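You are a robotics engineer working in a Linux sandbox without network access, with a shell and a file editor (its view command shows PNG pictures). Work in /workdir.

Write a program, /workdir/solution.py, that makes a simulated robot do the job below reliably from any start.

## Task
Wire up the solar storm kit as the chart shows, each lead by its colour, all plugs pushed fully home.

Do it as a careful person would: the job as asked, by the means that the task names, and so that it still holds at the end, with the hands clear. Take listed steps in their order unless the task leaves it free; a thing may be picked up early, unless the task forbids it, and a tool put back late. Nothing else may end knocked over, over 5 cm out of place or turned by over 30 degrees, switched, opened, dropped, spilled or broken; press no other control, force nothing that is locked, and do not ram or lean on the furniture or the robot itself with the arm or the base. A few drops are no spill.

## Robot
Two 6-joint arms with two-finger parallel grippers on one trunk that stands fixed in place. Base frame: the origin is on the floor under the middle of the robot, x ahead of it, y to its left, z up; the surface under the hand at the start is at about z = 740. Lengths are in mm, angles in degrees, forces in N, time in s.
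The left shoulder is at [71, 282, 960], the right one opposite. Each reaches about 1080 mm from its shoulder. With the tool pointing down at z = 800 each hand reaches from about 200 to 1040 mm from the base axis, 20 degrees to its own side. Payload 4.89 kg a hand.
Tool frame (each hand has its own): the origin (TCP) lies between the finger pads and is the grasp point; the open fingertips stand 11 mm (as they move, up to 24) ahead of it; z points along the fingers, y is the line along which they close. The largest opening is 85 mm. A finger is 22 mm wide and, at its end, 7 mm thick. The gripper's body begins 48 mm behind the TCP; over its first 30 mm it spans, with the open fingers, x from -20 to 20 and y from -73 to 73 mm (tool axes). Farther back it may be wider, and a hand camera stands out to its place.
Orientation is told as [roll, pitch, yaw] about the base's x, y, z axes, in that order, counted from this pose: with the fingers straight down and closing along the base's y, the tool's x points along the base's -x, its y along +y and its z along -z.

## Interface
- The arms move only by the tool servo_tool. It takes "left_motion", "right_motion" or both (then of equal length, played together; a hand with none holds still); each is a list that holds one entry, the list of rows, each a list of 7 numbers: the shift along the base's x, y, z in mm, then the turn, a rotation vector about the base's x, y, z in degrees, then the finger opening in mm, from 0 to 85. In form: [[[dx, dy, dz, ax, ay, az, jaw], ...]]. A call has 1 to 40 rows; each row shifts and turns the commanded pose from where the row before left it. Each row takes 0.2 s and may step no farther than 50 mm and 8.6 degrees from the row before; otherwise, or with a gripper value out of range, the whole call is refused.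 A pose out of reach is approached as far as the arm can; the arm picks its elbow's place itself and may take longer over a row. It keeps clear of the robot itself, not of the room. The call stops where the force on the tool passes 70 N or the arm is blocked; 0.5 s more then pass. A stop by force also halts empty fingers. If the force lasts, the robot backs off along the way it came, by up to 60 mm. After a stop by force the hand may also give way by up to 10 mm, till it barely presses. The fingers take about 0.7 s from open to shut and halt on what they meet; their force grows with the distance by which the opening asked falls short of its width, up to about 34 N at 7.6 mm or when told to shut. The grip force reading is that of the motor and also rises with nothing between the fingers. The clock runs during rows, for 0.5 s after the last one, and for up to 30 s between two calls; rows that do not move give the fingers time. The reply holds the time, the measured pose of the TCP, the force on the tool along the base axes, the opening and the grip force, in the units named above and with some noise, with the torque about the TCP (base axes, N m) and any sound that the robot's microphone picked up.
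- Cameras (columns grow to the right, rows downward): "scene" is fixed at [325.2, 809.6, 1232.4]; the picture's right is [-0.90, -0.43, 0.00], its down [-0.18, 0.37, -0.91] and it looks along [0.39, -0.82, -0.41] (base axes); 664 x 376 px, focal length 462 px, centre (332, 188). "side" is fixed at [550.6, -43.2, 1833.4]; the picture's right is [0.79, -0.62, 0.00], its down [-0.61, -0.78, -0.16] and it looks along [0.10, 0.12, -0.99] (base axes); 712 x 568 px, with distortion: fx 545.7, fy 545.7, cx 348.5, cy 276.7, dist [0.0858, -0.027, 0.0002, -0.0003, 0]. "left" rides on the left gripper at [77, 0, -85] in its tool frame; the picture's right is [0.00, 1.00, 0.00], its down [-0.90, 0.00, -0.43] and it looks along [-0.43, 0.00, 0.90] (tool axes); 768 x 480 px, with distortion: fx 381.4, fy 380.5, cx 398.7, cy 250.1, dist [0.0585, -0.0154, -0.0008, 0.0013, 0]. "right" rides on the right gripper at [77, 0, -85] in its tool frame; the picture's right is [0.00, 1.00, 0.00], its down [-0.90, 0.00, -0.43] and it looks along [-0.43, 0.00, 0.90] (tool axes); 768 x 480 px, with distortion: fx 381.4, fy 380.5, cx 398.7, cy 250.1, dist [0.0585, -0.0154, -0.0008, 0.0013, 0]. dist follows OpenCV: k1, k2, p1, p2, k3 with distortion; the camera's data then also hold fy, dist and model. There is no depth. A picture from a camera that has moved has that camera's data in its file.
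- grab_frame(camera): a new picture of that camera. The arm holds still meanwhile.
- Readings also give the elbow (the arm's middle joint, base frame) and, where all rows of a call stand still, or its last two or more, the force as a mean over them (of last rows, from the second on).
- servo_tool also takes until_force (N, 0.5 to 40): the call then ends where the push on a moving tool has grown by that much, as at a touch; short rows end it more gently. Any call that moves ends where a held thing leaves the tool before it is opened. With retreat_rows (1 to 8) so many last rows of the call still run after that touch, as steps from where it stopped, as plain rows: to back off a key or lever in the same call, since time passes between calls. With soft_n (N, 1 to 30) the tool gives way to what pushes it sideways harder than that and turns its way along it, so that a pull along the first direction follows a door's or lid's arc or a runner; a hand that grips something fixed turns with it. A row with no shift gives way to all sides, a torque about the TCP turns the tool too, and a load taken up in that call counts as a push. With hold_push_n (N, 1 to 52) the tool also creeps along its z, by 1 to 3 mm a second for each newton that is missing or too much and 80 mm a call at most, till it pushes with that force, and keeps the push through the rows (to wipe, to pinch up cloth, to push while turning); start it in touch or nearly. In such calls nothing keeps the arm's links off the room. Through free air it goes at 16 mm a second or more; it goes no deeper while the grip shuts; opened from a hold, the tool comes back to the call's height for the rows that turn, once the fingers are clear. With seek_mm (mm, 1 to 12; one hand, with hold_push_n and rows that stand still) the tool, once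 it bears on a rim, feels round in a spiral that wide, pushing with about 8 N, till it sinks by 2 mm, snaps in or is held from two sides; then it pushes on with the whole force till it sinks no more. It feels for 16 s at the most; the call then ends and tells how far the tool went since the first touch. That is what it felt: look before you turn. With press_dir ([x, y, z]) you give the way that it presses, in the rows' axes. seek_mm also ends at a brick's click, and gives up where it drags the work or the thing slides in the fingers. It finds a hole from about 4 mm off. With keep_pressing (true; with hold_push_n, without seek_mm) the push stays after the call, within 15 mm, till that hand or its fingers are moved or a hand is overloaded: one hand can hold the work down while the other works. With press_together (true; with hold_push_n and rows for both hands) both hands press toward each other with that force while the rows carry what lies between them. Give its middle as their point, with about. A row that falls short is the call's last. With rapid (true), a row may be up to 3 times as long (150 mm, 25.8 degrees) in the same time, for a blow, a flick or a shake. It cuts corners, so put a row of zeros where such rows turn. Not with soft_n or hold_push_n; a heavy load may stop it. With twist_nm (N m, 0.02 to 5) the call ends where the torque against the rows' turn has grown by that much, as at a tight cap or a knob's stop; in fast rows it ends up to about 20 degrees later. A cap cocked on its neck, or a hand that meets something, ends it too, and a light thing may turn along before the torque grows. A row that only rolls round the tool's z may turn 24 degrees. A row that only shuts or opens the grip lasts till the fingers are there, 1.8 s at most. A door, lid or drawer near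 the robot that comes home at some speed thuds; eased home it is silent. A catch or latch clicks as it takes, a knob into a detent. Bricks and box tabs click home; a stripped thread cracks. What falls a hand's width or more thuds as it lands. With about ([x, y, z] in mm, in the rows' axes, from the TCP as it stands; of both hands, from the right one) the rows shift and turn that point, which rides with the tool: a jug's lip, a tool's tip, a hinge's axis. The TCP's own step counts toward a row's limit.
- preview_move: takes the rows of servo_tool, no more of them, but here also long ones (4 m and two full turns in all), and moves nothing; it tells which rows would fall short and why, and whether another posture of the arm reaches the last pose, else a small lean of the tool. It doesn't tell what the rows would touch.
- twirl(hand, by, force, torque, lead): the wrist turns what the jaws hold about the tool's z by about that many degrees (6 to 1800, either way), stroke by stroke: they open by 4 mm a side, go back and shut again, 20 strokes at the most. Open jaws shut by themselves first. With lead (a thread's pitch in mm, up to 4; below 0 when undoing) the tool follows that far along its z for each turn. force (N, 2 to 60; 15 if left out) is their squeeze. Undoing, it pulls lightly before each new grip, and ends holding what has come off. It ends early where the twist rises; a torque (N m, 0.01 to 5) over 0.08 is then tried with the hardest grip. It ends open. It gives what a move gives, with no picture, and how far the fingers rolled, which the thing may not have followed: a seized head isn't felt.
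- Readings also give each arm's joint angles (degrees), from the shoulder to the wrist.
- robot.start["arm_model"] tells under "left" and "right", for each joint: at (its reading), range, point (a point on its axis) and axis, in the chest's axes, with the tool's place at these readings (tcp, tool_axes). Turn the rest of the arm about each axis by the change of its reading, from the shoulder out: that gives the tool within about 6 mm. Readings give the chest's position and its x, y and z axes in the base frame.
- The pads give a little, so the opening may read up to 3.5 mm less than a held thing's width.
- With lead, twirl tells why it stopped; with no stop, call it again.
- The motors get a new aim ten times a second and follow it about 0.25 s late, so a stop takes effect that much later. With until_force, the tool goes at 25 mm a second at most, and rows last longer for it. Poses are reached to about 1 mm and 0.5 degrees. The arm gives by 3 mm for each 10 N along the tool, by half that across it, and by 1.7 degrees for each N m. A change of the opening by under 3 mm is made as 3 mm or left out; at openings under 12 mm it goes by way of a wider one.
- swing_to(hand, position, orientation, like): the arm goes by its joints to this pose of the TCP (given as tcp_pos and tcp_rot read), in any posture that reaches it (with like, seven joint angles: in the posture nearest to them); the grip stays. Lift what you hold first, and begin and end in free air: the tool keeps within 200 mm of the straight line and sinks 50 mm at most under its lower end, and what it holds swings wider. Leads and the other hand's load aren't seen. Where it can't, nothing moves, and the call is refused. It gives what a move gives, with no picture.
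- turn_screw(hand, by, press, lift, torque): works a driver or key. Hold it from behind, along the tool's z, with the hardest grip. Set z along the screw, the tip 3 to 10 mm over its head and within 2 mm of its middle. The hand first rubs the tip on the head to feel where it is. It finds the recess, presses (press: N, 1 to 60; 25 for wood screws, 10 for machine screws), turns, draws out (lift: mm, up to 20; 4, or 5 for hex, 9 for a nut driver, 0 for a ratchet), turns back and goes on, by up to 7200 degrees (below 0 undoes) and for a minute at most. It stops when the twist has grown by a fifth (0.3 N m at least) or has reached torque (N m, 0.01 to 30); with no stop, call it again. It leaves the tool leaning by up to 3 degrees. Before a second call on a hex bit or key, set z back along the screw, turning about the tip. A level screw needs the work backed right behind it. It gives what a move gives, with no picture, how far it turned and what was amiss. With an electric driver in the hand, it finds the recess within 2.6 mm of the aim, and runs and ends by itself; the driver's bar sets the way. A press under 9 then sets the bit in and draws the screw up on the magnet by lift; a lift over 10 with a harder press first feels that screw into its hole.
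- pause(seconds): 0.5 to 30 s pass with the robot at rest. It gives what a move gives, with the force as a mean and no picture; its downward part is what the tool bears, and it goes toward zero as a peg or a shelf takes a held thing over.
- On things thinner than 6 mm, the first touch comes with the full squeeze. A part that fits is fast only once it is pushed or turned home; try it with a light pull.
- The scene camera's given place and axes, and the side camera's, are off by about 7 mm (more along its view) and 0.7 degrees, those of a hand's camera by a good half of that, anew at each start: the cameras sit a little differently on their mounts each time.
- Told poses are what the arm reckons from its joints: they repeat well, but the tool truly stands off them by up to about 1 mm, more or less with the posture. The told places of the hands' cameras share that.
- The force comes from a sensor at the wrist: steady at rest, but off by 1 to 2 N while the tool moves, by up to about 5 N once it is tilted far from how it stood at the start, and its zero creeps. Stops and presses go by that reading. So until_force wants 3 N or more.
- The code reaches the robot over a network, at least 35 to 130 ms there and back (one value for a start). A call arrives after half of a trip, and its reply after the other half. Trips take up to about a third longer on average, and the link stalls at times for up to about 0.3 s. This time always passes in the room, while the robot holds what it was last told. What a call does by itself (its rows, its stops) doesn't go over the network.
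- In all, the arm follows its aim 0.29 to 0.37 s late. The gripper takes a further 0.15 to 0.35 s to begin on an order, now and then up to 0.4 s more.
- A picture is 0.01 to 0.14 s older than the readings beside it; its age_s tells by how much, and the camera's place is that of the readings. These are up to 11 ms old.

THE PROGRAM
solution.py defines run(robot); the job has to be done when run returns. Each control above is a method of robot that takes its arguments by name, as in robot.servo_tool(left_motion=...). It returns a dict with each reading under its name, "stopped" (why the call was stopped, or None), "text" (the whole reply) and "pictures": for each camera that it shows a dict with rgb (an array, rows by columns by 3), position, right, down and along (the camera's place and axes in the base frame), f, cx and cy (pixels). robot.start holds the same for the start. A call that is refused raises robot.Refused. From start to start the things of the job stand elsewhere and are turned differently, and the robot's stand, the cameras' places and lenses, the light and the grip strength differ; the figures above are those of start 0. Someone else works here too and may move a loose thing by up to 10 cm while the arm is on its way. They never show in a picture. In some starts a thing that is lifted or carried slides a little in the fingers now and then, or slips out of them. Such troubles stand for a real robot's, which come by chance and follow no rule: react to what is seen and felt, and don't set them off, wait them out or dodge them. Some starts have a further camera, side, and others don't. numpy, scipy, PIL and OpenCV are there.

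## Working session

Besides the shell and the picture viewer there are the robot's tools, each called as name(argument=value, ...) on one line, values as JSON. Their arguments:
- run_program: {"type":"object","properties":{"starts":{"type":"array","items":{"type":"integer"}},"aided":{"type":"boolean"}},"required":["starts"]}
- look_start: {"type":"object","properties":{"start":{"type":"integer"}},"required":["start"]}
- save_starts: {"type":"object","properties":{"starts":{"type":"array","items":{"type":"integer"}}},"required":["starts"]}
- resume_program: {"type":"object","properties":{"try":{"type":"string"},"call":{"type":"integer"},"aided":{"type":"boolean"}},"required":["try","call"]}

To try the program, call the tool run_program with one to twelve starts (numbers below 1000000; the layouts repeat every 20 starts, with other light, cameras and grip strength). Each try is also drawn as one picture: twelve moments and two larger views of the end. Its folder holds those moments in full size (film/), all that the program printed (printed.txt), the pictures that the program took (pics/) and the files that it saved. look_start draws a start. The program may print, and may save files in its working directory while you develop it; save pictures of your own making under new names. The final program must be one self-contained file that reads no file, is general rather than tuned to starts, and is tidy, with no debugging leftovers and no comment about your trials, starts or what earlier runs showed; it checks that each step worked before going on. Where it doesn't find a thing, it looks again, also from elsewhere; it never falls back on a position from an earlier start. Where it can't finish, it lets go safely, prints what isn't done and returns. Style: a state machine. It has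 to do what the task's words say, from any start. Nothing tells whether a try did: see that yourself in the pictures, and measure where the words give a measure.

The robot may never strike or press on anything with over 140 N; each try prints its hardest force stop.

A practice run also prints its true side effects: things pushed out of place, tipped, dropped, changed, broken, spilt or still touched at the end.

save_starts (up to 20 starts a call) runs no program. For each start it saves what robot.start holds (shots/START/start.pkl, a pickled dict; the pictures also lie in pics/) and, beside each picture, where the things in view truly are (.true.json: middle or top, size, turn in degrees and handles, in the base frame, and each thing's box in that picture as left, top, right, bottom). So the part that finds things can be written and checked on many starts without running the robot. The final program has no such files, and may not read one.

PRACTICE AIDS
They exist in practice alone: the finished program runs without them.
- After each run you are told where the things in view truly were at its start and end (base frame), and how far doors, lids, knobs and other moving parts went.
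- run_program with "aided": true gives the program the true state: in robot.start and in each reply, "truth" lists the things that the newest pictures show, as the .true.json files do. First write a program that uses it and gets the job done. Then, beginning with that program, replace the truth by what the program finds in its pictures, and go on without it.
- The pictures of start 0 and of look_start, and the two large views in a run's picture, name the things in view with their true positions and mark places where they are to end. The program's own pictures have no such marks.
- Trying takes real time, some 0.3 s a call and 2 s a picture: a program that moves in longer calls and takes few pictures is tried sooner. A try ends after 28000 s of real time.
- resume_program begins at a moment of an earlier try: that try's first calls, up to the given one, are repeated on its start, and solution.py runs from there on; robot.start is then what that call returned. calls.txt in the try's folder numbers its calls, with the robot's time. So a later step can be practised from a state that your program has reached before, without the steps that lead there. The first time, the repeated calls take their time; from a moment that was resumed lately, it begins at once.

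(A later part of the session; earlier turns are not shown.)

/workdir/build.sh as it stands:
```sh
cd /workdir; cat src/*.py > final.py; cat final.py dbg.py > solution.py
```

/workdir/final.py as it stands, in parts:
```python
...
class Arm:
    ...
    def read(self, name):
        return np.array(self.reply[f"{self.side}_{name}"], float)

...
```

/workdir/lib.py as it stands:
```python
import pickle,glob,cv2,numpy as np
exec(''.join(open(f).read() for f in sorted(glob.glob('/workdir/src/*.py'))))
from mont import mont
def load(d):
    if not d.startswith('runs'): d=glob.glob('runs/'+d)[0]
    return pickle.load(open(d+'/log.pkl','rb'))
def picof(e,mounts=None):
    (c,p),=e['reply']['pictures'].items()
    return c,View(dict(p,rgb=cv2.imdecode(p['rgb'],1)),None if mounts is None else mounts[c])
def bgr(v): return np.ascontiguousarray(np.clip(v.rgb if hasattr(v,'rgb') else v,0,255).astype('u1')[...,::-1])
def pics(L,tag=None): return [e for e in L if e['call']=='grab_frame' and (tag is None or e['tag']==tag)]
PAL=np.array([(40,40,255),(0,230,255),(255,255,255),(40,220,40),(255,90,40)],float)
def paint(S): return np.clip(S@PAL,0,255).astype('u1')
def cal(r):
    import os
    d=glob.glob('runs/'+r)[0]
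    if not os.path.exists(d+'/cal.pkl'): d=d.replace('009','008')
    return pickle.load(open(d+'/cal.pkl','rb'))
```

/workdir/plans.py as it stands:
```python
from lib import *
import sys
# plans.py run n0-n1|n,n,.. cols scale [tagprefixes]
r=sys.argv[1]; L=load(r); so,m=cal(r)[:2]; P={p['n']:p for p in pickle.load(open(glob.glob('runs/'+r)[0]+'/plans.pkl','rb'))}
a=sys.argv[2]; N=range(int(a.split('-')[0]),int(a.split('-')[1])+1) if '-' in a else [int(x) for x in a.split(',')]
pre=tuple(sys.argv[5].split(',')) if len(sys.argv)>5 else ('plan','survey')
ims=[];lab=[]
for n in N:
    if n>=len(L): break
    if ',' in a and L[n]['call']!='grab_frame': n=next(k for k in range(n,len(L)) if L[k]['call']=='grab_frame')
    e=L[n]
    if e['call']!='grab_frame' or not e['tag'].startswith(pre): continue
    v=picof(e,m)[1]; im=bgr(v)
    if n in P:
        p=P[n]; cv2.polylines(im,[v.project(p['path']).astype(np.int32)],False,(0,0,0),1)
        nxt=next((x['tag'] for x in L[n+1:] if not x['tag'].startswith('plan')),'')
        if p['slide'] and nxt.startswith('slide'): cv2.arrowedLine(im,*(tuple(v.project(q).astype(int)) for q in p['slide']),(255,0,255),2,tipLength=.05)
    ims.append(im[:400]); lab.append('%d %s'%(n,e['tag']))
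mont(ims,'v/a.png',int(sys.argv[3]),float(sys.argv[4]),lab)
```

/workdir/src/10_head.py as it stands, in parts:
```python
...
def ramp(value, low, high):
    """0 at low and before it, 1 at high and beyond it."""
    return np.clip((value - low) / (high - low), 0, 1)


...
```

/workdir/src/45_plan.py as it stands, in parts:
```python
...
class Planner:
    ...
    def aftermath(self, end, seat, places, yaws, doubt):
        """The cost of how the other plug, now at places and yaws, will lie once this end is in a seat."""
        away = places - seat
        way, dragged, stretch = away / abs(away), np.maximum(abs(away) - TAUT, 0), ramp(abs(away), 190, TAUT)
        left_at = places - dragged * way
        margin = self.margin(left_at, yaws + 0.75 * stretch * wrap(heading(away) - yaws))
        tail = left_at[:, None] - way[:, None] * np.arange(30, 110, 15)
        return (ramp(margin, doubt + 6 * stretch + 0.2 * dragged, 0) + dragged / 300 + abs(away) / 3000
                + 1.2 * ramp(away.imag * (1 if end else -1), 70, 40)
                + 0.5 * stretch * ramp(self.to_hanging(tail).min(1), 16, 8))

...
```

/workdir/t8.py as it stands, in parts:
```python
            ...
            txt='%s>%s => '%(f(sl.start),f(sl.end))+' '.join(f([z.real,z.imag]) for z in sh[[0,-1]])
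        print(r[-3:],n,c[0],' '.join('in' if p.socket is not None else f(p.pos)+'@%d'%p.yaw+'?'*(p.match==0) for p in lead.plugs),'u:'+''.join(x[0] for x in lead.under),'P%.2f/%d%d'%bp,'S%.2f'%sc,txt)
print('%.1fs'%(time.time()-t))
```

```bash
cd /workdir && sed -i "s/'?'\*(p.match==0)/'?'*int(p.match==0)/" t8.py && python t8.py '010_*'; python t8.py 010_start107 187
```

```text
100 29 r 228,212@37 174,120@35 u: P0.10/11 S0.81 
100 42 r 221,211@71 in u:y P2.08/00 S1.90 
100 56 b 51,-369@-17 81,-468@-17 u: P0.04/11 S0.08 
100 69 b 50,-371@-10 in u: P0.00/00 S0.03 
100 82 w 95,-8@-13 120,-108@-13 u: P0.35/11 S0.49 
100 96 w 128,-18@74 in u: P0.09/00 S0.60 
100 114 y 100,53@-18 126,-58@-19 u: P1.23/11 S0.76 
100 124 y 164,184@-61 248,122@-62 u: P0.14/00 S0.25 
100 138 y in 244,121@-85 u: P0.13/11 S0.16 
100 152 g 104,-193@-7 120,-295@-10 u:bw Pinf/00 S0.23 281,-188>367,-84 => 200,-147 234,-234
100 162 g 206,-124@-30 245,-195@-16 u: P0.09/00 S0.53 
100 175 g in 238,-206@-80 u: P0.11/11 S0.13 
104 29 r 136,316@16 107,217@16 u: P0.12/11 S0.14 
104 45 r 132,284@71 in u: P0.08/00 S0.07 
104 59 b 49,-290@-37 111,-371@-36 u: P0.77/11 S0.09 217,-215>223,-180 => 68,-278 129,-344
104 69 b 78,-271@-33 136,-352@-28 u: P0.06/00 S0.09 
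104 82 b in 133,-356@-31 u: P0.00/11 S0.03 
104 96 w 83,-15@10 62,-117@11 u: P0.79/11 S0.45 
104 109 w 127,-8@77 in u: P0.10/00 S0.11 
104 128 y 124,72@-16 141,-87@-22 u:r P3.21/00 S0.67 264,90>364,148 => 218,111 231,-33
104 140 y 197,162@-25 232,29@-37 u: P0.16/11 S0.37 
104 153 y 175,175@52 in u: P0.01/00 S0.06 
104 168 g 64,-74@16 53,-173@5 u: P1.04/00 S0.17 235,-123>323,-49 => 143,-63 156,-151
104 176 g 69,-76@7 57,-173@7 u: P1.04/00 S0.17 240,-122>328,-48 => 149,-63 160,-151
104 186 g 120,-66@-29 137,-149@-28 u: P0.04/11 S0.09 
104 199 g 97,-54@8 in u: P0.00/00 S0.03 
107 29 r 95,219@3 85,117@4 u: P0.08/11 S0.11 
107 43 r 91,212@33 in u: P0.00/00 S0.61 
107 58 y 120,166@-3 126,62@-9 u:r P2.35/11 S0.25 280,173>368,247 => 210,202 227,109
107 68 y 213,227@-31 247,161@-18 u: P0.09/00 S0.91 
107 81 y in 240,148@-80 u: P0.12/11 S0.13 
107 95 g 93,-152@-30 143,-241@-29 u: P0.08/00 S0.11 
107 108 g in 140,-241@-46 u: P0.00/11 S0.03 
107 121 b 117,-333@-6 127,-435@-6 u: P0.06/11 S0.16 
107 142 b 113,-335@24 in u: P0.00/00 S0.03 
107 161 w 82,14@14 59,-87@11 u:rg P2.67/10 S0.81 234,-106>409,-106 => 231,-25 227,-118
107 177 w 576,-288@180? 213,-207@46 u: P3.33/11 Sinf 
115 29 y 160,26@12 138,-74@11 u: P2.25/11 S1.91 
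115 37 y 160,26@12 138,-74@13 u: P2.25/11 S1.91 
115 47 y 106,194@-67 217,87@-75 u: P1.14/00 S1.23 
115 60 y in 219,88@-75 u: Pinf/00 S0.97 225,281>158,464 => 14,309 197,275
115 70 y in 211,297@-100 u: Pinf/00 S2.12 201,344>211,398 => 14,309 209,350
115 82 y in 204,77@-147 u: Pinf/00 S1.84 162,102>162,157 => 14,309 180,112
115 92 y in 148,172@-117 u: P0.25/11 Sinf 
115 106 g 82,-154@-1 88,-250@-6 u: P0.07/00 S0.11 
115 119 g in 86,-247@-35 u: P0.00/11 S0.03 
115 132 b 135,-323@-38 193,-405@-36 u: P0.06/11 S0.14 
115 147 b 120,-323@34 in u: P0.00/00 S0.03 
115 160 w 32,107@-21 42,2@-16 u:y P2.98/10 S0.47 207,73>353,20 => 175,98 165,3
115 183 r 156,282@90 156,252@-44 u: P3.11/11 S3.16 
115 190 r 156,282@89 157,252@-44 u: P3.11/11 S3.16 
115 197 r 156,282@89 157,252@-44 u: P3.11/11 S3.15 
115 220 r 38,192@170 168,224@-129 u: P2.96/11 S1.69 116,291>135,343 => 37,204 154,257
115 234 r 120,97@132 224,14@-141 u: Pinf/00 S0.69 160,63>199,171 => 185,162 167,54
0.0s
107 187 w 603,-430@180? 216,-384@32 u: P4.26/11 Sinf 
0.0s
```

```bash
cd /workdir && python - <<'EOF'
s=open('src/45_plan.py').read()
def rep(a,b):
    global s
    assert s.count(a)==1,a
    s=s.replace(a,b)
rep('''        tail = left_at[:, None] - way[:, None] * np.arange(30, 110, 15)
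''','''        tail = left_at[:, None] - way[:, None] * np.arange(30, 110, 15)
        aside = away.imag * (1 if end else -1)
''')
rep("+ 1.2 * ramp(away.imag * (1 if end else -1), 70, 40)","+ ramp(aside, 70, 40) + 2 * self.crossing * ramp(aside, 30, 0)")
open('src/45_plan.py','w').write(s)
EOF
sh build.sh; python t8.py 010_start115 29,47; python mock.py 1 900 | tail -8 | cut -c1-200
```

```text
115 29 y 160,26@12 138,-74@11 u: P6.45/11 S2.01 244,7>217,159 => 179,70 179,-41
115 47 y 106,194@-67 217,87@-75 u: P1.14/00 S1.23 
0.1s
42 60s G plan {48,-73@25? 50,-174@6 u:} P1.03/11 S0.24(168,-188>281,-168) | slide  
51 67s G plan {48,-73@25? 50,-174@6 u:} P1.03/11 S0.29(149,-186>243,-170) | pick fit1.00/2 g13.0 | carry  | insert <snap> push10.0 | release 5:0.8 
68 88s G plan {50,-174@6 in u:} P0.00/00 Sinf | pick fit1.00/2 g13.0 | carry  | insert push0.0 feel0.0(0.0,1.2) feel0.0(0.0,1.2) | lay_down  
87 116s G plan {50,-174@6 in u:} P1.00/00 Sinf | pick fit1.00/2 g13.0 | carry  | insert push5.0 <snap> push10.0 | release 4:1.1 
106 144s Y plan {0,324@4 0,35@0 u:g} Pinf/00 S0.33(123,125>258,202) | slide  
111 150s Y plan {0,324@4 0,35@0 u:g} Pinf/00 S0.33(120,143
real 50 cpu 49
```

run_program(starts=[135,127,121,122,128,131,132,137])

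```text
start 135: the program ran to its end; ended at 363 s after 214 calls; force stops 0; side effects: none; picture: runs/011_start135/film.png
truly, at the start (base frame, mm): red lead middle [576.0, 240.0, 741.0]; red plug middle [685.0, 300.0, 746.0], turned -86.0 degrees; red plug middle [693.0, 197.0, 746.0], turned -86.0 degrees; yellow lead middle [598.0, 12.0, 743.0]; yellow plug middle [698.0, 87.0, 747.0], turned -77.0 degrees; yellow plug middle [721.0, -15.0, 746.0], turned -78.0 degrees; white lead middle [710.0, 124.0, 743.0]; white plug middle [828.0, 164.0, 746.0], turned -96.0 degrees; white plug middle [818.0, 60.0, 746.0], turned -96.0 degrees; green lead middle [662.0, -135.0, 744.0]; green plug middle [779.0, -95.0, 746.0], turned -91.0 degrees; green plug middle [772.0, -192.0, 746.0], turned -96.0 degrees; blue lead middle [605.0, -237.0, 743.0]; blue plug middle [725.0, -263.0, 746.0], turned -128.0 degrees; blue plug middle [667.0, -347.0, 746.0], turned -127.0 degrees
truly, at the end (base frame, mm): red lead middle [739.0, 148.0, 762.0]; red plug middle [846.0, 235.0, 785.0], turned -90.0 degrees; red plug middle [846.0, 60.0, 785.0], turned -90.0 degrees; yellow lead middle [755.0, 235.0, 762.0]; yellow plug middle [846.0, 370.0, 785.0], turned -90.0 degrees; yellow plug middle [846.0, 108.0, 785.0], turned -89.0 degrees; white lead middle [752.0, -214.0, 772.0]; white plug middle [846.0, -290.0, 784.0], turned -91.0 degrees; white plug middle [846.0, -135.0, 785.0], turned -90.0 degrees; green lead middle [735.0, -36.0, 763.0]; green plug middle [846.0, 12.0, 785.0], turned -90.0 degrees; green plug middle [846.0, -89.0, 785.0], turned -91.0 degrees; blue lead middle [748.0, -298.0, 762.0]; blue plug middle [846.0, -181.0, 785.0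], turned -90.0 degrees; blue plug middle [846.0, -415.0, 785.0], turned -90.0 degrees

start 127: the program ran to its end; ended at 323 s after 189 calls; force stops 0; side effects: none; picture: runs/011_start127/film.png
truly, at the start (base frame, mm): red lead middle [610.0, 171.0, 744.0]; red plug middle [718.0, 230.0, 746.0], turned -87.0 degrees; red plug middle [728.0, 127.0, 746.0], turned -87.0 degrees; yellow lead middle [582.0, 140.0, 743.0]; yellow plug middle [703.0, 172.0, 746.0], turned -97.0 degrees; yellow plug middle [686.0, 72.0, 746.0], turned -99.0 degrees; white lead middle [633.0, -57.0, 743.0]; white plug middle [731.0, 22.0, 746.0], turned -77.0 degrees; white plug middle [754.0, -80.0, 746.0], turned -77.0 degrees; green lead middle [597.0, -132.0, 744.0]; green plug middle [721.0, -143.0, 747.0], turned -120.0 degrees; green plug middle [670.0, -233.0, 746.0], turned -120.0 degrees; blue lead middle [579.0, -363.0, 743.0]; blue plug middle [697.0, -323.0, 746.0], turned -96.0 degrees; blue plug middle [686.0, -427.0, 746.0], turned -96.0 degrees
truly, at the end (base frame, mm): red lead middle [690.0, 97.0, 763.0]; red plug middle [796.0, 185.0, 786.0], turned -90.0 degrees; red plug middle [796.0, 10.0, 785.0], turned -90.0 degrees; yellow lead middle [702.0, 189.0, 767.0]; yellow plug middle [796.0, 320.0, 785.0], turned -90.0 degrees; yellow plug middle [796.0, 58.0, 785.0], turned -90.0 degrees; white lead middle [703.0, -270.0, 773.0]; white plug middle [796.0, -340.0, 785.0], turned -90.0 degrees; white plug middle [796.0, -185.0, 785.0], turned -89.0 degrees; green lead middle [685.0, -88.0, 763.0]; green plug middle [796.0, -38.0, 785.0], turned -90.0 degrees; green plug middle [796.0, -139.0, 785.0], turned -90.0 degrees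; blue lead middle [698.0, -348.0, 762.0]; blue plug middle [796.0, -231.0, 785.0], turned -90.0 degrees; blue plug middle [796.0, -465.0, 785.0], turned -90.0 degrees

start 121: the program ran to its end; ended at 616 s after 380 calls; force stops 0; side effects: none; picture: runs/011_start121/film.png
truly, at the start (base frame, mm): red lead middle [638.0, 278.0, 744.0]; red plug middle [736.0, 355.0, 746.0], turned -78.0 degrees; red plug middle [761.0, 253.0, 746.0], turned -78.0 degrees; yellow lead middle [615.0, 263.0, 743.0]; yellow plug middle [737.0, 285.0, 746.0], turned -100.0 degrees; yellow plug middle [715.0, 190.0, 746.0], turned -103.0 degrees; white lead middle [673.0, 114.0, 743.0]; white plug middle [791.0, 154.0, 746.0], turned -96.0 degrees; white plug middle [780.0, 51.0, 746.0], turned -96.0 degrees; green lead middle [660.0, -71.0, 744.0]; green plug middle [757.0, 9.0, 746.0], turned -76.0 degrees; green plug middle [782.0, -92.0, 746.0], turned -75.0 degrees; blue lead middle [574.0, -164.0, 742.0]; blue plug middle [698.0, -149.0, 747.0], turned -111.0 degrees; blue plug middle [668.0, -246.0, 746.0], turned -108.0 degrees
truly, at the end (base frame, mm): red lead middle [740.0, 249.0, 762.0]; red plug middle [846.0, 335.0, 785.0], turned -90.0 degrees; red plug middle [846.0, 160.0, 785.0], turned -90.0 degrees; yellow lead middle [679.0, 505.0, 753.0]; yellow plug middle [846.0, 470.0, 785.0], turned -91.0 degrees; yellow plug middle [642.0, 401.0, 746.0], turned -153.0 degrees; white lead middle [738.0, -113.0, 761.0]; white plug middle [846.0, -35.0, 785.0], turned -90.0 degrees; white plug middle [846.0, -190.0, 785.0], turned -90.0 degrees; green lead middle [720.0, 252.0, 767.0]; green plug middle [846.0, 113.0, 785.0], turned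 -92.0 degrees; green plug middle [629.0, 423.0, 758.0], turned 50.0 degrees; blue lead middle [749.0, -206.0, 764.0]; blue plug middle [846.0, -81.0, 785.0], turned -90.0 degrees; blue plug middle [846.0, -315.0, 785.0], turned -90.0 degrees
Not done: the yellow lead is not plugged in at both ends.
Not done: the green lead is not plugged in at both ends.

start 122: the program ran to its end; ended at 595 s after 427 calls; force stops 0; side effects: none; picture: runs/011_start122/film.png
truly, at the start (base frame, mm): red lead middle [549.0, 321.0, 742.0]; red plug middle [662.0, 374.0, 746.0], turned -89.0 degrees; red plug middle [663.0, 270.0, 746.0], turned -89.0 degrees; yellow lead middle [538.0, 176.0, 742.0]; yellow plug middle [660.0, 194.0, 746.0], turned -104.0 degrees; yellow plug middle [634.0, 93.0, 746.0], turned -106.0 degrees; white lead middle [566.0, 188.0, 744.0]; white plug middle [678.0, 238.0, 746.0], turned -95.0 degrees; white plug middle [681.0, 133.0, 746.0], turned -88.0 degrees; green lead middle [627.0, -84.0, 743.0]; green plug middle [744.0, -39.0, 746.0], turned -93.0 degrees; green plug middle [738.0, -142.0, 746.0], turned -93.0 degrees; blue lead middle [581.0, -209.0, 743.0]; blue plug middle [704.0, -189.0, 746.0], turned -105.0 degrees; blue plug middle [677.0, -289.0, 746.0], turned -105.0 degrees
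truly, at the end (base frame, mm): red lead middle [697.0, 249.0, 776.0]; red plug middle [796.0, 160.0, 786.0], turned -90.0 degrees; red plug middle [796.0, 335.0, 785.0], turned -90.0 degrees; yellow lead middle [713.0, 339.0, 761.0]; yellow plug middle [795.0, 471.0, 785.0], turned -92.0 degrees; yellow plug middle [796.0, 208.0, 785.0], turned -90.0 degrees; white lead middle [620.0, 561.0, 743.0]; white plug middle [629.0, 459.0, 746.0], turned 163.0 degrees; white plug middle [613.0, 441.0, 746.0], turned -169.0 degrees; green lead middle [685.0, 63.0, 763.0]; green plug middle [796.0, 112.0, 785.0], turned -90.0 degrees; green plug middle [796.0, 11.0, 786.0], turned -90.0 degrees; blue lead middle [698.0, -198.0, 763.0]; blue plug middle [796.0, -81.0, 786.0], turned -90.0 degrees; blue plug middle [796.0, -315.0, 786.0], turned -90.0 degrees
Not done: the white lead is not plugged in at both ends.

start 128: the program ran to its end; ended at 518 s after 302 calls; force stops 0; side effects: none; picture: runs/011_start128/film.png
truly, at the start (base frame, mm): red lead middle [496.0, 345.0, 744.0]; red plug middle [580.0, 439.0, 746.0], turned -65.0 degrees; red plug middle [618.0, 345.0, 747.0], turned -65.0 degrees; yellow lead middle [528.0, 276.0, 743.0]; yellow plug middle [652.0, 292.0, 746.0], turned -106.0 degrees; yellow plug middle [622.0, 193.0, 746.0], turned -107.0 degrees; white lead middle [543.0, 86.0, 743.0]; white plug middle [649.0, 152.0, 746.0], turned -82.0 degrees; white plug middle [662.0, 49.0, 746.0], turned -82.0 degrees; green lead middle [450.0, -13.0, 743.0]; green plug middle [548.0, 61.0, 747.0], turned -78.0 degrees; green plug middle [573.0, -41.0, 746.0], turned -78.0 degrees; blue lead middle [438.0, -206.0, 742.0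]; blue plug middle [562.0, -220.0, 746.0], turned -121.0 degrees; blue plug middle [509.0, -309.0, 746.0], turned -121.0 degrees
truly, at the end (base frame, mm): red lead middle [590.0, 197.0, 762.0]; red plug middle [696.0, 285.0, 785.0], turned -89.0 degrees; red plug middle [696.0, 110.0, 785.0], turned -90.0 degrees; yellow lead middle [602.0, 289.0, 767.0]; yellow plug middle [696.0, 420.0, 785.0], turned -90.0 degrees; yellow plug middle [696.0, 158.0, 785.0], turned -90.0 degrees; white lead middle [602.0, -161.0, 775.0]; white plug middle [696.0, -240.0, 785.0], turned -90.0 degrees; white plug middle [696.0, -85.0, 785.0], turned -90.0 degrees; green lead middle [538.0, -145.0, 748.0]; green plug middle [563.0, -38.0, 747.0], turned -175.0 degrees; green plug middle [585.0, -55.0, 747.0], turned 133.0 degrees; blue lead middle [598.0, -247.0, 761.0]; blue plug middle [696.0, -131.0, 785.0], turned -90.0 degrees; blue plug middle [696.0, -365.0, 785.0], turned -90.0 degrees
Not done: the green lead is not plugged in at both ends.

start 131: the program ran to its end; ended at 391 s after 235 calls; force stops 0; side effects: none; picture: runs/011_start131/film.png
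truly, at the start (base frame, mm): red lead middle [617.0, 402.0, 743.0]; red plug middle [737.0, 435.0, 746.0], turned -99.0 degrees; red plug middle [721.0, 333.0, 746.0], turned -99.0 degrees; yellow lead middle [551.0, 201.0, 743.0]; yellow plug middle [670.0, 240.0, 746.0], turned -96.0 degrees; yellow plug middle [657.0, 137.0, 747.0], turned -97.0 degrees; white lead middle [642.0, 102.0, 743.0]; white plug middle [729.0, 191.0, 746.0], turned -69.0 degrees; white plug middle [766.0, 94.0, 746.0], turned -69.0 degrees; green lead middle [614.0, -20.0, 743.0]; green plug middle [734.0, 15.0, 746.0], turned -98.0 degrees; green plug middle [720.0, -88.0, 746.0], turned -98.0 degrees; blue lead middle [548.0, -312.0, 742.0]; blue plug middle [625.0, -214.0, 746.0], turned -63.0 degrees; blue plug middle [673.0, -306.0, 746.0], turned -63.0 degrees
truly, at the end (base frame, mm): red lead middle [702.0, 198.0, 774.0]; red plug middle [796.0, 110.0, 785.0], turned -91.0 degrees; red plug middle [796.0, 285.0, 785.0], turned -90.0 degrees; yellow lead middle [704.0, 289.0, 763.0]; yellow plug middle [796.0, 420.0, 785.0], turned -90.0 degrees; yellow plug middle [796.0, 158.0, 786.0], turned -90.0 degrees; white lead middle [715.0, -195.0, 766.0]; white plug middle [796.0, -240.0, 786.0], turned -90.0 degrees; white plug middle [796.0, -86.0, 785.0], turned -88.0 degrees; green lead middle [685.0, 13.0, 763.0]; green plug middle [796.0, 62.0, 785.0], turned -90.0 degrees; green plug middle [796.0, -39.0, 785.0], turned -90.0 degrees; blue lead middle [698.0, -247.0, 762.0]; blue plug middle [796.0, -131.0, 785.0], turned -90.0 degrees; blue plug middle [796.0, -365.0, 785.0], turned -91.0 degrees

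start 132: the program ran to its end; ended at 431 s after 244 calls; force stops 1, the hardest at 70 N; side effects: none; picture: runs/011_start132/film.png
truly, at the start (base frame, mm): red lead middle [601.0, 374.0, 743.0]; red plug middle [685.0, 467.0, 746.0], turned -67.0 degrees; red plug middle [726.0, 371.0, 746.0], turned -67.0 degrees; yellow lead middle [520.0, 88.0, 744.0]; yellow plug middle [635.0, 141.0, 746.0], turned -88.0 degrees; yellow plug middle [632.0, 37.0, 746.0], turned -90.0 degrees; white lead middle [531.0, 125.0, 743.0]; white plug middle [635.0, 193.0, 746.0], turned -81.0 degrees; white plug middle [651.0, 90.0, 746.0], turned -82.0 degrees; green lead middle [485.0, -79.0, 742.0]; green plug middle [607.0, -53.0, 746.0], turned -103.0 degrees; green plug middle [585.0, -154.0, 746.0], turned -103.0 degrees; blue lead middle [545.0, -265.0, 743.0]; blue plug middle [661.0, -219.0, 746.0], turned -93.0 degrees; blue plug middle [656.0, -323.0, 746.0], turned -93.0 degrees
truly, at the end (base frame, mm): red lead middle [640.0, 196.0, 761.0]; red plug middle [746.0, 285.0, 785.0], turned -90.0 degrees; red plug middle [746.0, 110.0, 785.0], turned -90.0 degrees; yellow lead middle [664.0, 82.0, 774.0]; yellow plug middle [610.0, 157.0, 748.0], turned -130.0 degrees; yellow plug middle [746.0, 158.0, 785.0], turned 91.0 degrees; white lead middle [650.0, -49.0, 766.0]; white plug middle [661.0, -163.0, 753.0], turned -176.0 degrees; white plug middle [746.0, -85.0, 785.0], turned -90.0 degrees; green lead middle [648.0, 53.0, 765.0]; green plug middle [746.0, 62.0, 785.0], turned -90.0 degrees; green plug middle [746.0, -39.0, 785.0], turned -91.0 degrees; blue lead middle [651.0, -238.0, 758.0]; blue plug middle [746.0, -131.0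, 785.0], turned -90.0 degrees; blue plug middle [746.0, -365.0, 784.0], turned -91.0 degrees
Not done: the yellow lead is not plugged in at both ends.
Not done: the white lead is not plugged in at both ends.

start 137: the program ran to its end; ended at 306 s after 185 calls; force stops 0; side effects: none; picture: runs/011_start137/film.png
truly, at the start (base frame, mm): red lead middle [546.0, 247.0, 742.0]; red plug middle [651.0, 315.0, 746.0], turned -82.0 degrees; red plug middle [666.0, 212.0, 746.0], turned -82.0 degrees; yellow lead middle [580.0, 78.0, 744.0]; yellow plug middle [679.0, 153.0, 747.0], turned -79.0 degrees; yellow plug middle [702.0, 51.0, 746.0], turned -78.0 degrees; white lead middle [586.0, 81.0, 744.0]; white plug middle [708.0, 109.0, 746.0], turned -104.0 degrees; white plug middle [685.0, 6.0, 747.0], turned -101.0 degrees; green lead middle [564.0, -138.0, 743.0]; green plug middle [689.0, -131.0, 746.0], turned -112.0 degrees; green plug middle [651.0, -228.0, 746.0], turned -112.0 degrees; blue lead middle [626.0, -350.0, 743.0]; blue plug middle [749.0, -329.0, 746.0], turned -105.0 degrees; blue plug middle [722.0, -430.0, 746.0], turned -105.0 degrees
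truly, at the end (base frame, mm): red lead middle [690.0, 96.0, 762.0]; red plug middle [796.0, 185.0, 785.0], turned -90.0 degrees; red plug middle [796.0, 10.0, 785.0], turned -90.0 degrees; yellow lead middle [704.0, 188.0, 761.0]; yellow plug middle [796.0, 320.0, 785.0], turned -89.0 degrees; yellow plug middle [796.0, 58.0, 785.0], turned -90.0 degrees; white lead middle [699.0, -261.0, 777.0]; white plug middle [795.0, -340.0, 786.0], turned -90.0 degrees; white plug middle [796.0, -185.0, 785.0], turned -89.0 degrees; green lead middle [685.0, -87.0, 762.0]; green plug middle [796.0, -38.0, 785.0], turned -90.0 degrees; green plug middle [796.0, -139.0, 785.0], turned -90.0 degrees; blue lead middle [698.0, -348.0, 761.0]; blue plug middle [796.0, -231.0, 785.0], turned -90.0 degrees; blue plug middle [796.0, -465.0, 785.0], turned -90.0 degrees
```

```bash
cd /workdir && cat > n.sh <<'EOF'
for r in "$@"; do echo "== $r"; cat runs/*_start$r/notes.txt | sed 's/  */ /g; s/| carry | insert//; s/| release/rel/; s/\[5 ([a-z]* hand): it sank[^]]*\] *//g; s/ plan / /; s/fit1.00/f/; s/| pick/pk/; s/<snap>/!/g; s/\([0-9]\)s \([A-Z]\)/\1s \2/' | grep -v '^[0-9]* [0-9]*s [A-Z] *$' | awk 'NR>2' | cut -c1-${W:-190}; done
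EOF
sh n.sh 121 122
```

```text
== 121
28 51s G {105,-151@14 79,-251@14 u:} P0.07/00 S0.11(268,-219>298,-201) pk f/0 g12.8  push6.5 ! push8.3 rel 4:0.1 
44 77s G {in 75,-249@-13 u:b} P2.00/11 S0.05(191,-125>201,-70) | slide g2.0 
54 92s G {in 88,-224@-43 u:b} P2.00/11 S0.14(193,-60>177,33) | slide g2.4 low8.3 
64 110s G {in 92,-116@-43 u:b} Pinf/00 S0.37(213,-17>189,115) | slide g2.0 
76 136s G {in 148,-51@-73 u:b} Pinf/00 S4.12(159,-4>86,197) | slide g2.4 low1.4 
92 153s G {in 111,0@-55 u:w} Pinf/00 Sinf 
96 170s W {166,55@72? 86,-18@10 u:by} Pinf/00 S0.92(187,-41>109,-175) | slide g2.8 
116 186s W {74,-10@34 50,-84@57 u:} Pinf/00 S0.17(179,-181>231,-200) | slide g3.2 
126 200s W {110,-41@30 83,-129@42 u:} P0.11/11 S0.14(235,-197>247,-230) pk f/1 g12.8  ! push9.3 rel 8:-0.9 
139 224s W {146,-37@58 in u:} P0.03/00 S0.05(191,-152>222,-170) pk fit0.95/1 g13.2  push7.6 push9.3 ! push11.8 rel 6:-0.7 
156 255s B {160,50@-93 174,-107@-58 u:g} P4.41/11 S2.59(275,23>368,7) | slide g2.8 
166 271s B {172,8@-49 225,-74@-24 u:g} P3.91/11 S5.21(267,-54>244,-187) pk f/2 g12.8  ! push7.8 rel 9:-2.1 
179 295s B {122,-130@49 in u:g} Pinf/00 S1.08(130,-380>154,-513) | slide g2.0 low1.3 
189 311s B {151,-300@43 in u:} Pinf/00 S0.07(192,-350>262,-376) | slide g3.2 
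199 327s B {207,-335@42 in u:} P0.00/00 S0.03(241,-368>274,-380) pk f/2 g13.2  ! push8.8 rel 7:-0.7 
212 349s G {in 176,-23@135 u:} Pinf/00 Sinf 
214 355s R {125,193@12 99,92@12 u:} P0.04/00 S0.21(277,141>334,93) pk f/2 g12.8  ! push8.2 rel 1:-1.4 
228 376s R {in 98,91@8 u:} P0.00/11 S0.03(162,86>195,74) pk f/1 g12.8  ! push9.6 rel 3:-0.9 
241 402s G {in 176,-23@135 u:} Pinf/00 Sinf 
244 408s Y {113,126@10 112,-79@-24 u:gr} Pinf/00 S0.29(281,20>408,67) | slide g3.2 
255 425s Y {226,113@-7 232,-1@-12 u:g} P3.48/00 S1.96(271,119>122,244) | slide g2.4 
265 441s Y {87,224@-17 189,19@-55 u:g} P3.62/00 S0.99(271,213>218,359) | slide g3.2 
275 457s Y {94,247@-68 171,159@-62 u:g} P3.14/00 S0.27(237,344>370,367) | slide g3.2 
285 475s Y {194,337@-39 247,215@-44 u:g} P3.08/00 S2.24(230,368>81,494) pk f/4 g12.8  ! push5.8 rel 0:-1.2 
300 499s Y {in 225,176@-70 u:} Pinf/00 S0.16(250,299>263,373) | slide g3.2 
312 520s Y {in 206,258@-72 u:g} Pinf/00 S0.06(222,302>269,329) | slide g3.2 
326 541s Y {in 0,339@-162 u:} Pinf/00 Sinf 
332 549s G {in 228,266@114 u:} Pinf/00 S0.77(189,192>221,103) | slide 
338 558s G {in 228,267@114 u:} Pinf/00 S0.63(197,209>258,136) | slide 
345 567s G {in 229,266@115 u:} Pinf/00 S0.95(182,169>221,61) | slide 
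352 575s G {in 0,-83@172 u:} Pinf/00 Sinf 
356 591s Y {in 0,339@-163 u:} Pinf/00 Sinf 
365 594s Y {in 2,309@-171 u:} Pinf/00 Sinf 
367 596s Y {in 0,303@0 u:} Pinf/00 Sinf 
369 613s Y inspect 0:-1.1 1:-1.3 3:-0.7 4:0.2 6:-0.7 7:0.5 8:-1.5 9:-1.7 
380 616s Y finish 
== 122
28 46s Y {148,32@-15 174,-67@-16 u:w} P3.05/00 S2.47(192,45>151,276) pk f/1 g12.9  push3.6 push3.4 ! push12.7 rel 0:-1.8 
45 76s Y {in 187,-18@-90 u:w} P2.15/11 S0.83(188,143>247,308) | slide g2.3 
55 93s Y {in 218,149@-82 u:w} Pinf/00 S0.83(186,355>87,473) | slide g3.0 low1.4 
65 109s Y {in 202,276@-117 u:w} Pinf/00 S1.49(167,354>244,488) | slide g2.3 
75 127s Y {in 176,465@-127 u:} P0.29/11 S4.14(133,521>86,493) pk fit0.99/3 g12.9  ! push11.2 rel 2:-0.7 
88 156s R {101,280@-117 148,220@-85 u:} Pinf/00 S3.13(98,404>72,474) | slide g3.0 
100 170s R {67,292@-108 150,302@-93 u:y} Pinf/00 S3.76(104,470>217,490) | slide g3.0 low2.0 
110 185s R {87,334@-68 158,328@-56 u:} P2.83/00 S1.60(194,384>231,449) | slide g2.7 low2.1 
120 200s R {96,344@-71 201,384@-61 u:} P0.42/10 S1.12(118,427>101,457) pk f/1 g12.9  push4.2 ! push13.6 rel 1:-0.4 
135 227s R {in 80,351@10 u:} P0.00/11 S0.03(126,340>159,328) pk f/1 g12.9  ! push11.4 rel 3:0.2 
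148 254s G {66,-199@-4 72,-303@-3 u:} P0.09/00 S0.12(244,-212>267,-185) pk f/1 g12.9  ! push11.6 rel 4:0.3 
162 276s G {in 69,-293@-44 u:} P0.00/11 S0.03(180,-102>192,-69) pk f/0 g12.9  ! push10.7 rel 5:-0.0 
177 301s B {106,-350@-15 133,-449@-15 u:} P0.05/11 S0.09(278,-327>295,-297) pk f/1 low2.1 g12.9  push2.5 ! feel11.6(0.6,0.7) rel 9:-0.3 
191 325s B {102,-352@16 in u:} P0.00/00 S0.03(145,-367>178,-379) pk f/2 g12.9  ! push10.9 rel 7:0.2 
204 357s W {173,474@145? 195,280@-77 u:} P4.20/10 S3.09(161,353>148,280) | slide 
219 373s W {202,468@28? 192,279@-117 u:} P4.35/10 S2.88(201,322>201,27) | slide 
234 387s W {151,456@106? 197,279@-80 u:} P4.13/10 S2.91(167,332>158,278) | slide 
249 403s W {172,476@138? 195,281@-76 u:} P4.20/10 S3.08(155,373>107,315) pk 
264 419s W {178,475@12? 197,280@-79 u:} P5.22/10 S3.17(214,363>260,236) | slide 
279 435s W {191,280@-116 199,470@-166? u:} P6.56/00 S4.59(146,435>146,470) pk 
294 452s W {150,404@80? 196,280@-78 u:} P5.93/10 S2.96(157,370>163,404) | slide 
309 470s W {150,405@80? 196,279@-78 u:} P5.94/10 S3.01(153,387>159,421) | slide 
324 488s W {149,403@76? 196,279@-78 u:} P5.93/10 S3.12(183,303>224,72) pk 
339 504s W {160,361@74? 193,279@-116 u:} P6.93/10 S3.89(174,319>220,192) pk 
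354 520s W {152,389@75? 197,280@-80 u:} P7.89/10 S3.13(183,301>224,69) | slide 
369 536s W {172,472@148? 196,280@-80 u:} P8.09/10 S3.18(148,409>112,452) | slide 
384 552s W {202,468@28? 192,280@-116 u:} P8.35/10 S3.18(205,339>278,278) | slide 
399 567s W {204,466@29? 191,280@-116 u:} P8.29/10 S3.31(226,389>256,406) | slide 
414 591s W inspect 9:-1.5 7:0.9 5:0.3 4:0.4 3:-0.1 2:-0.7 1:-0.5 0:-0.8 
427 594s W finish 
```

```bash
cd /workdir && python plans.py 011_start121 24,26,28,44,54,64,76,92,96,126,156,179 3 0.8
```

```text
(no output)
```

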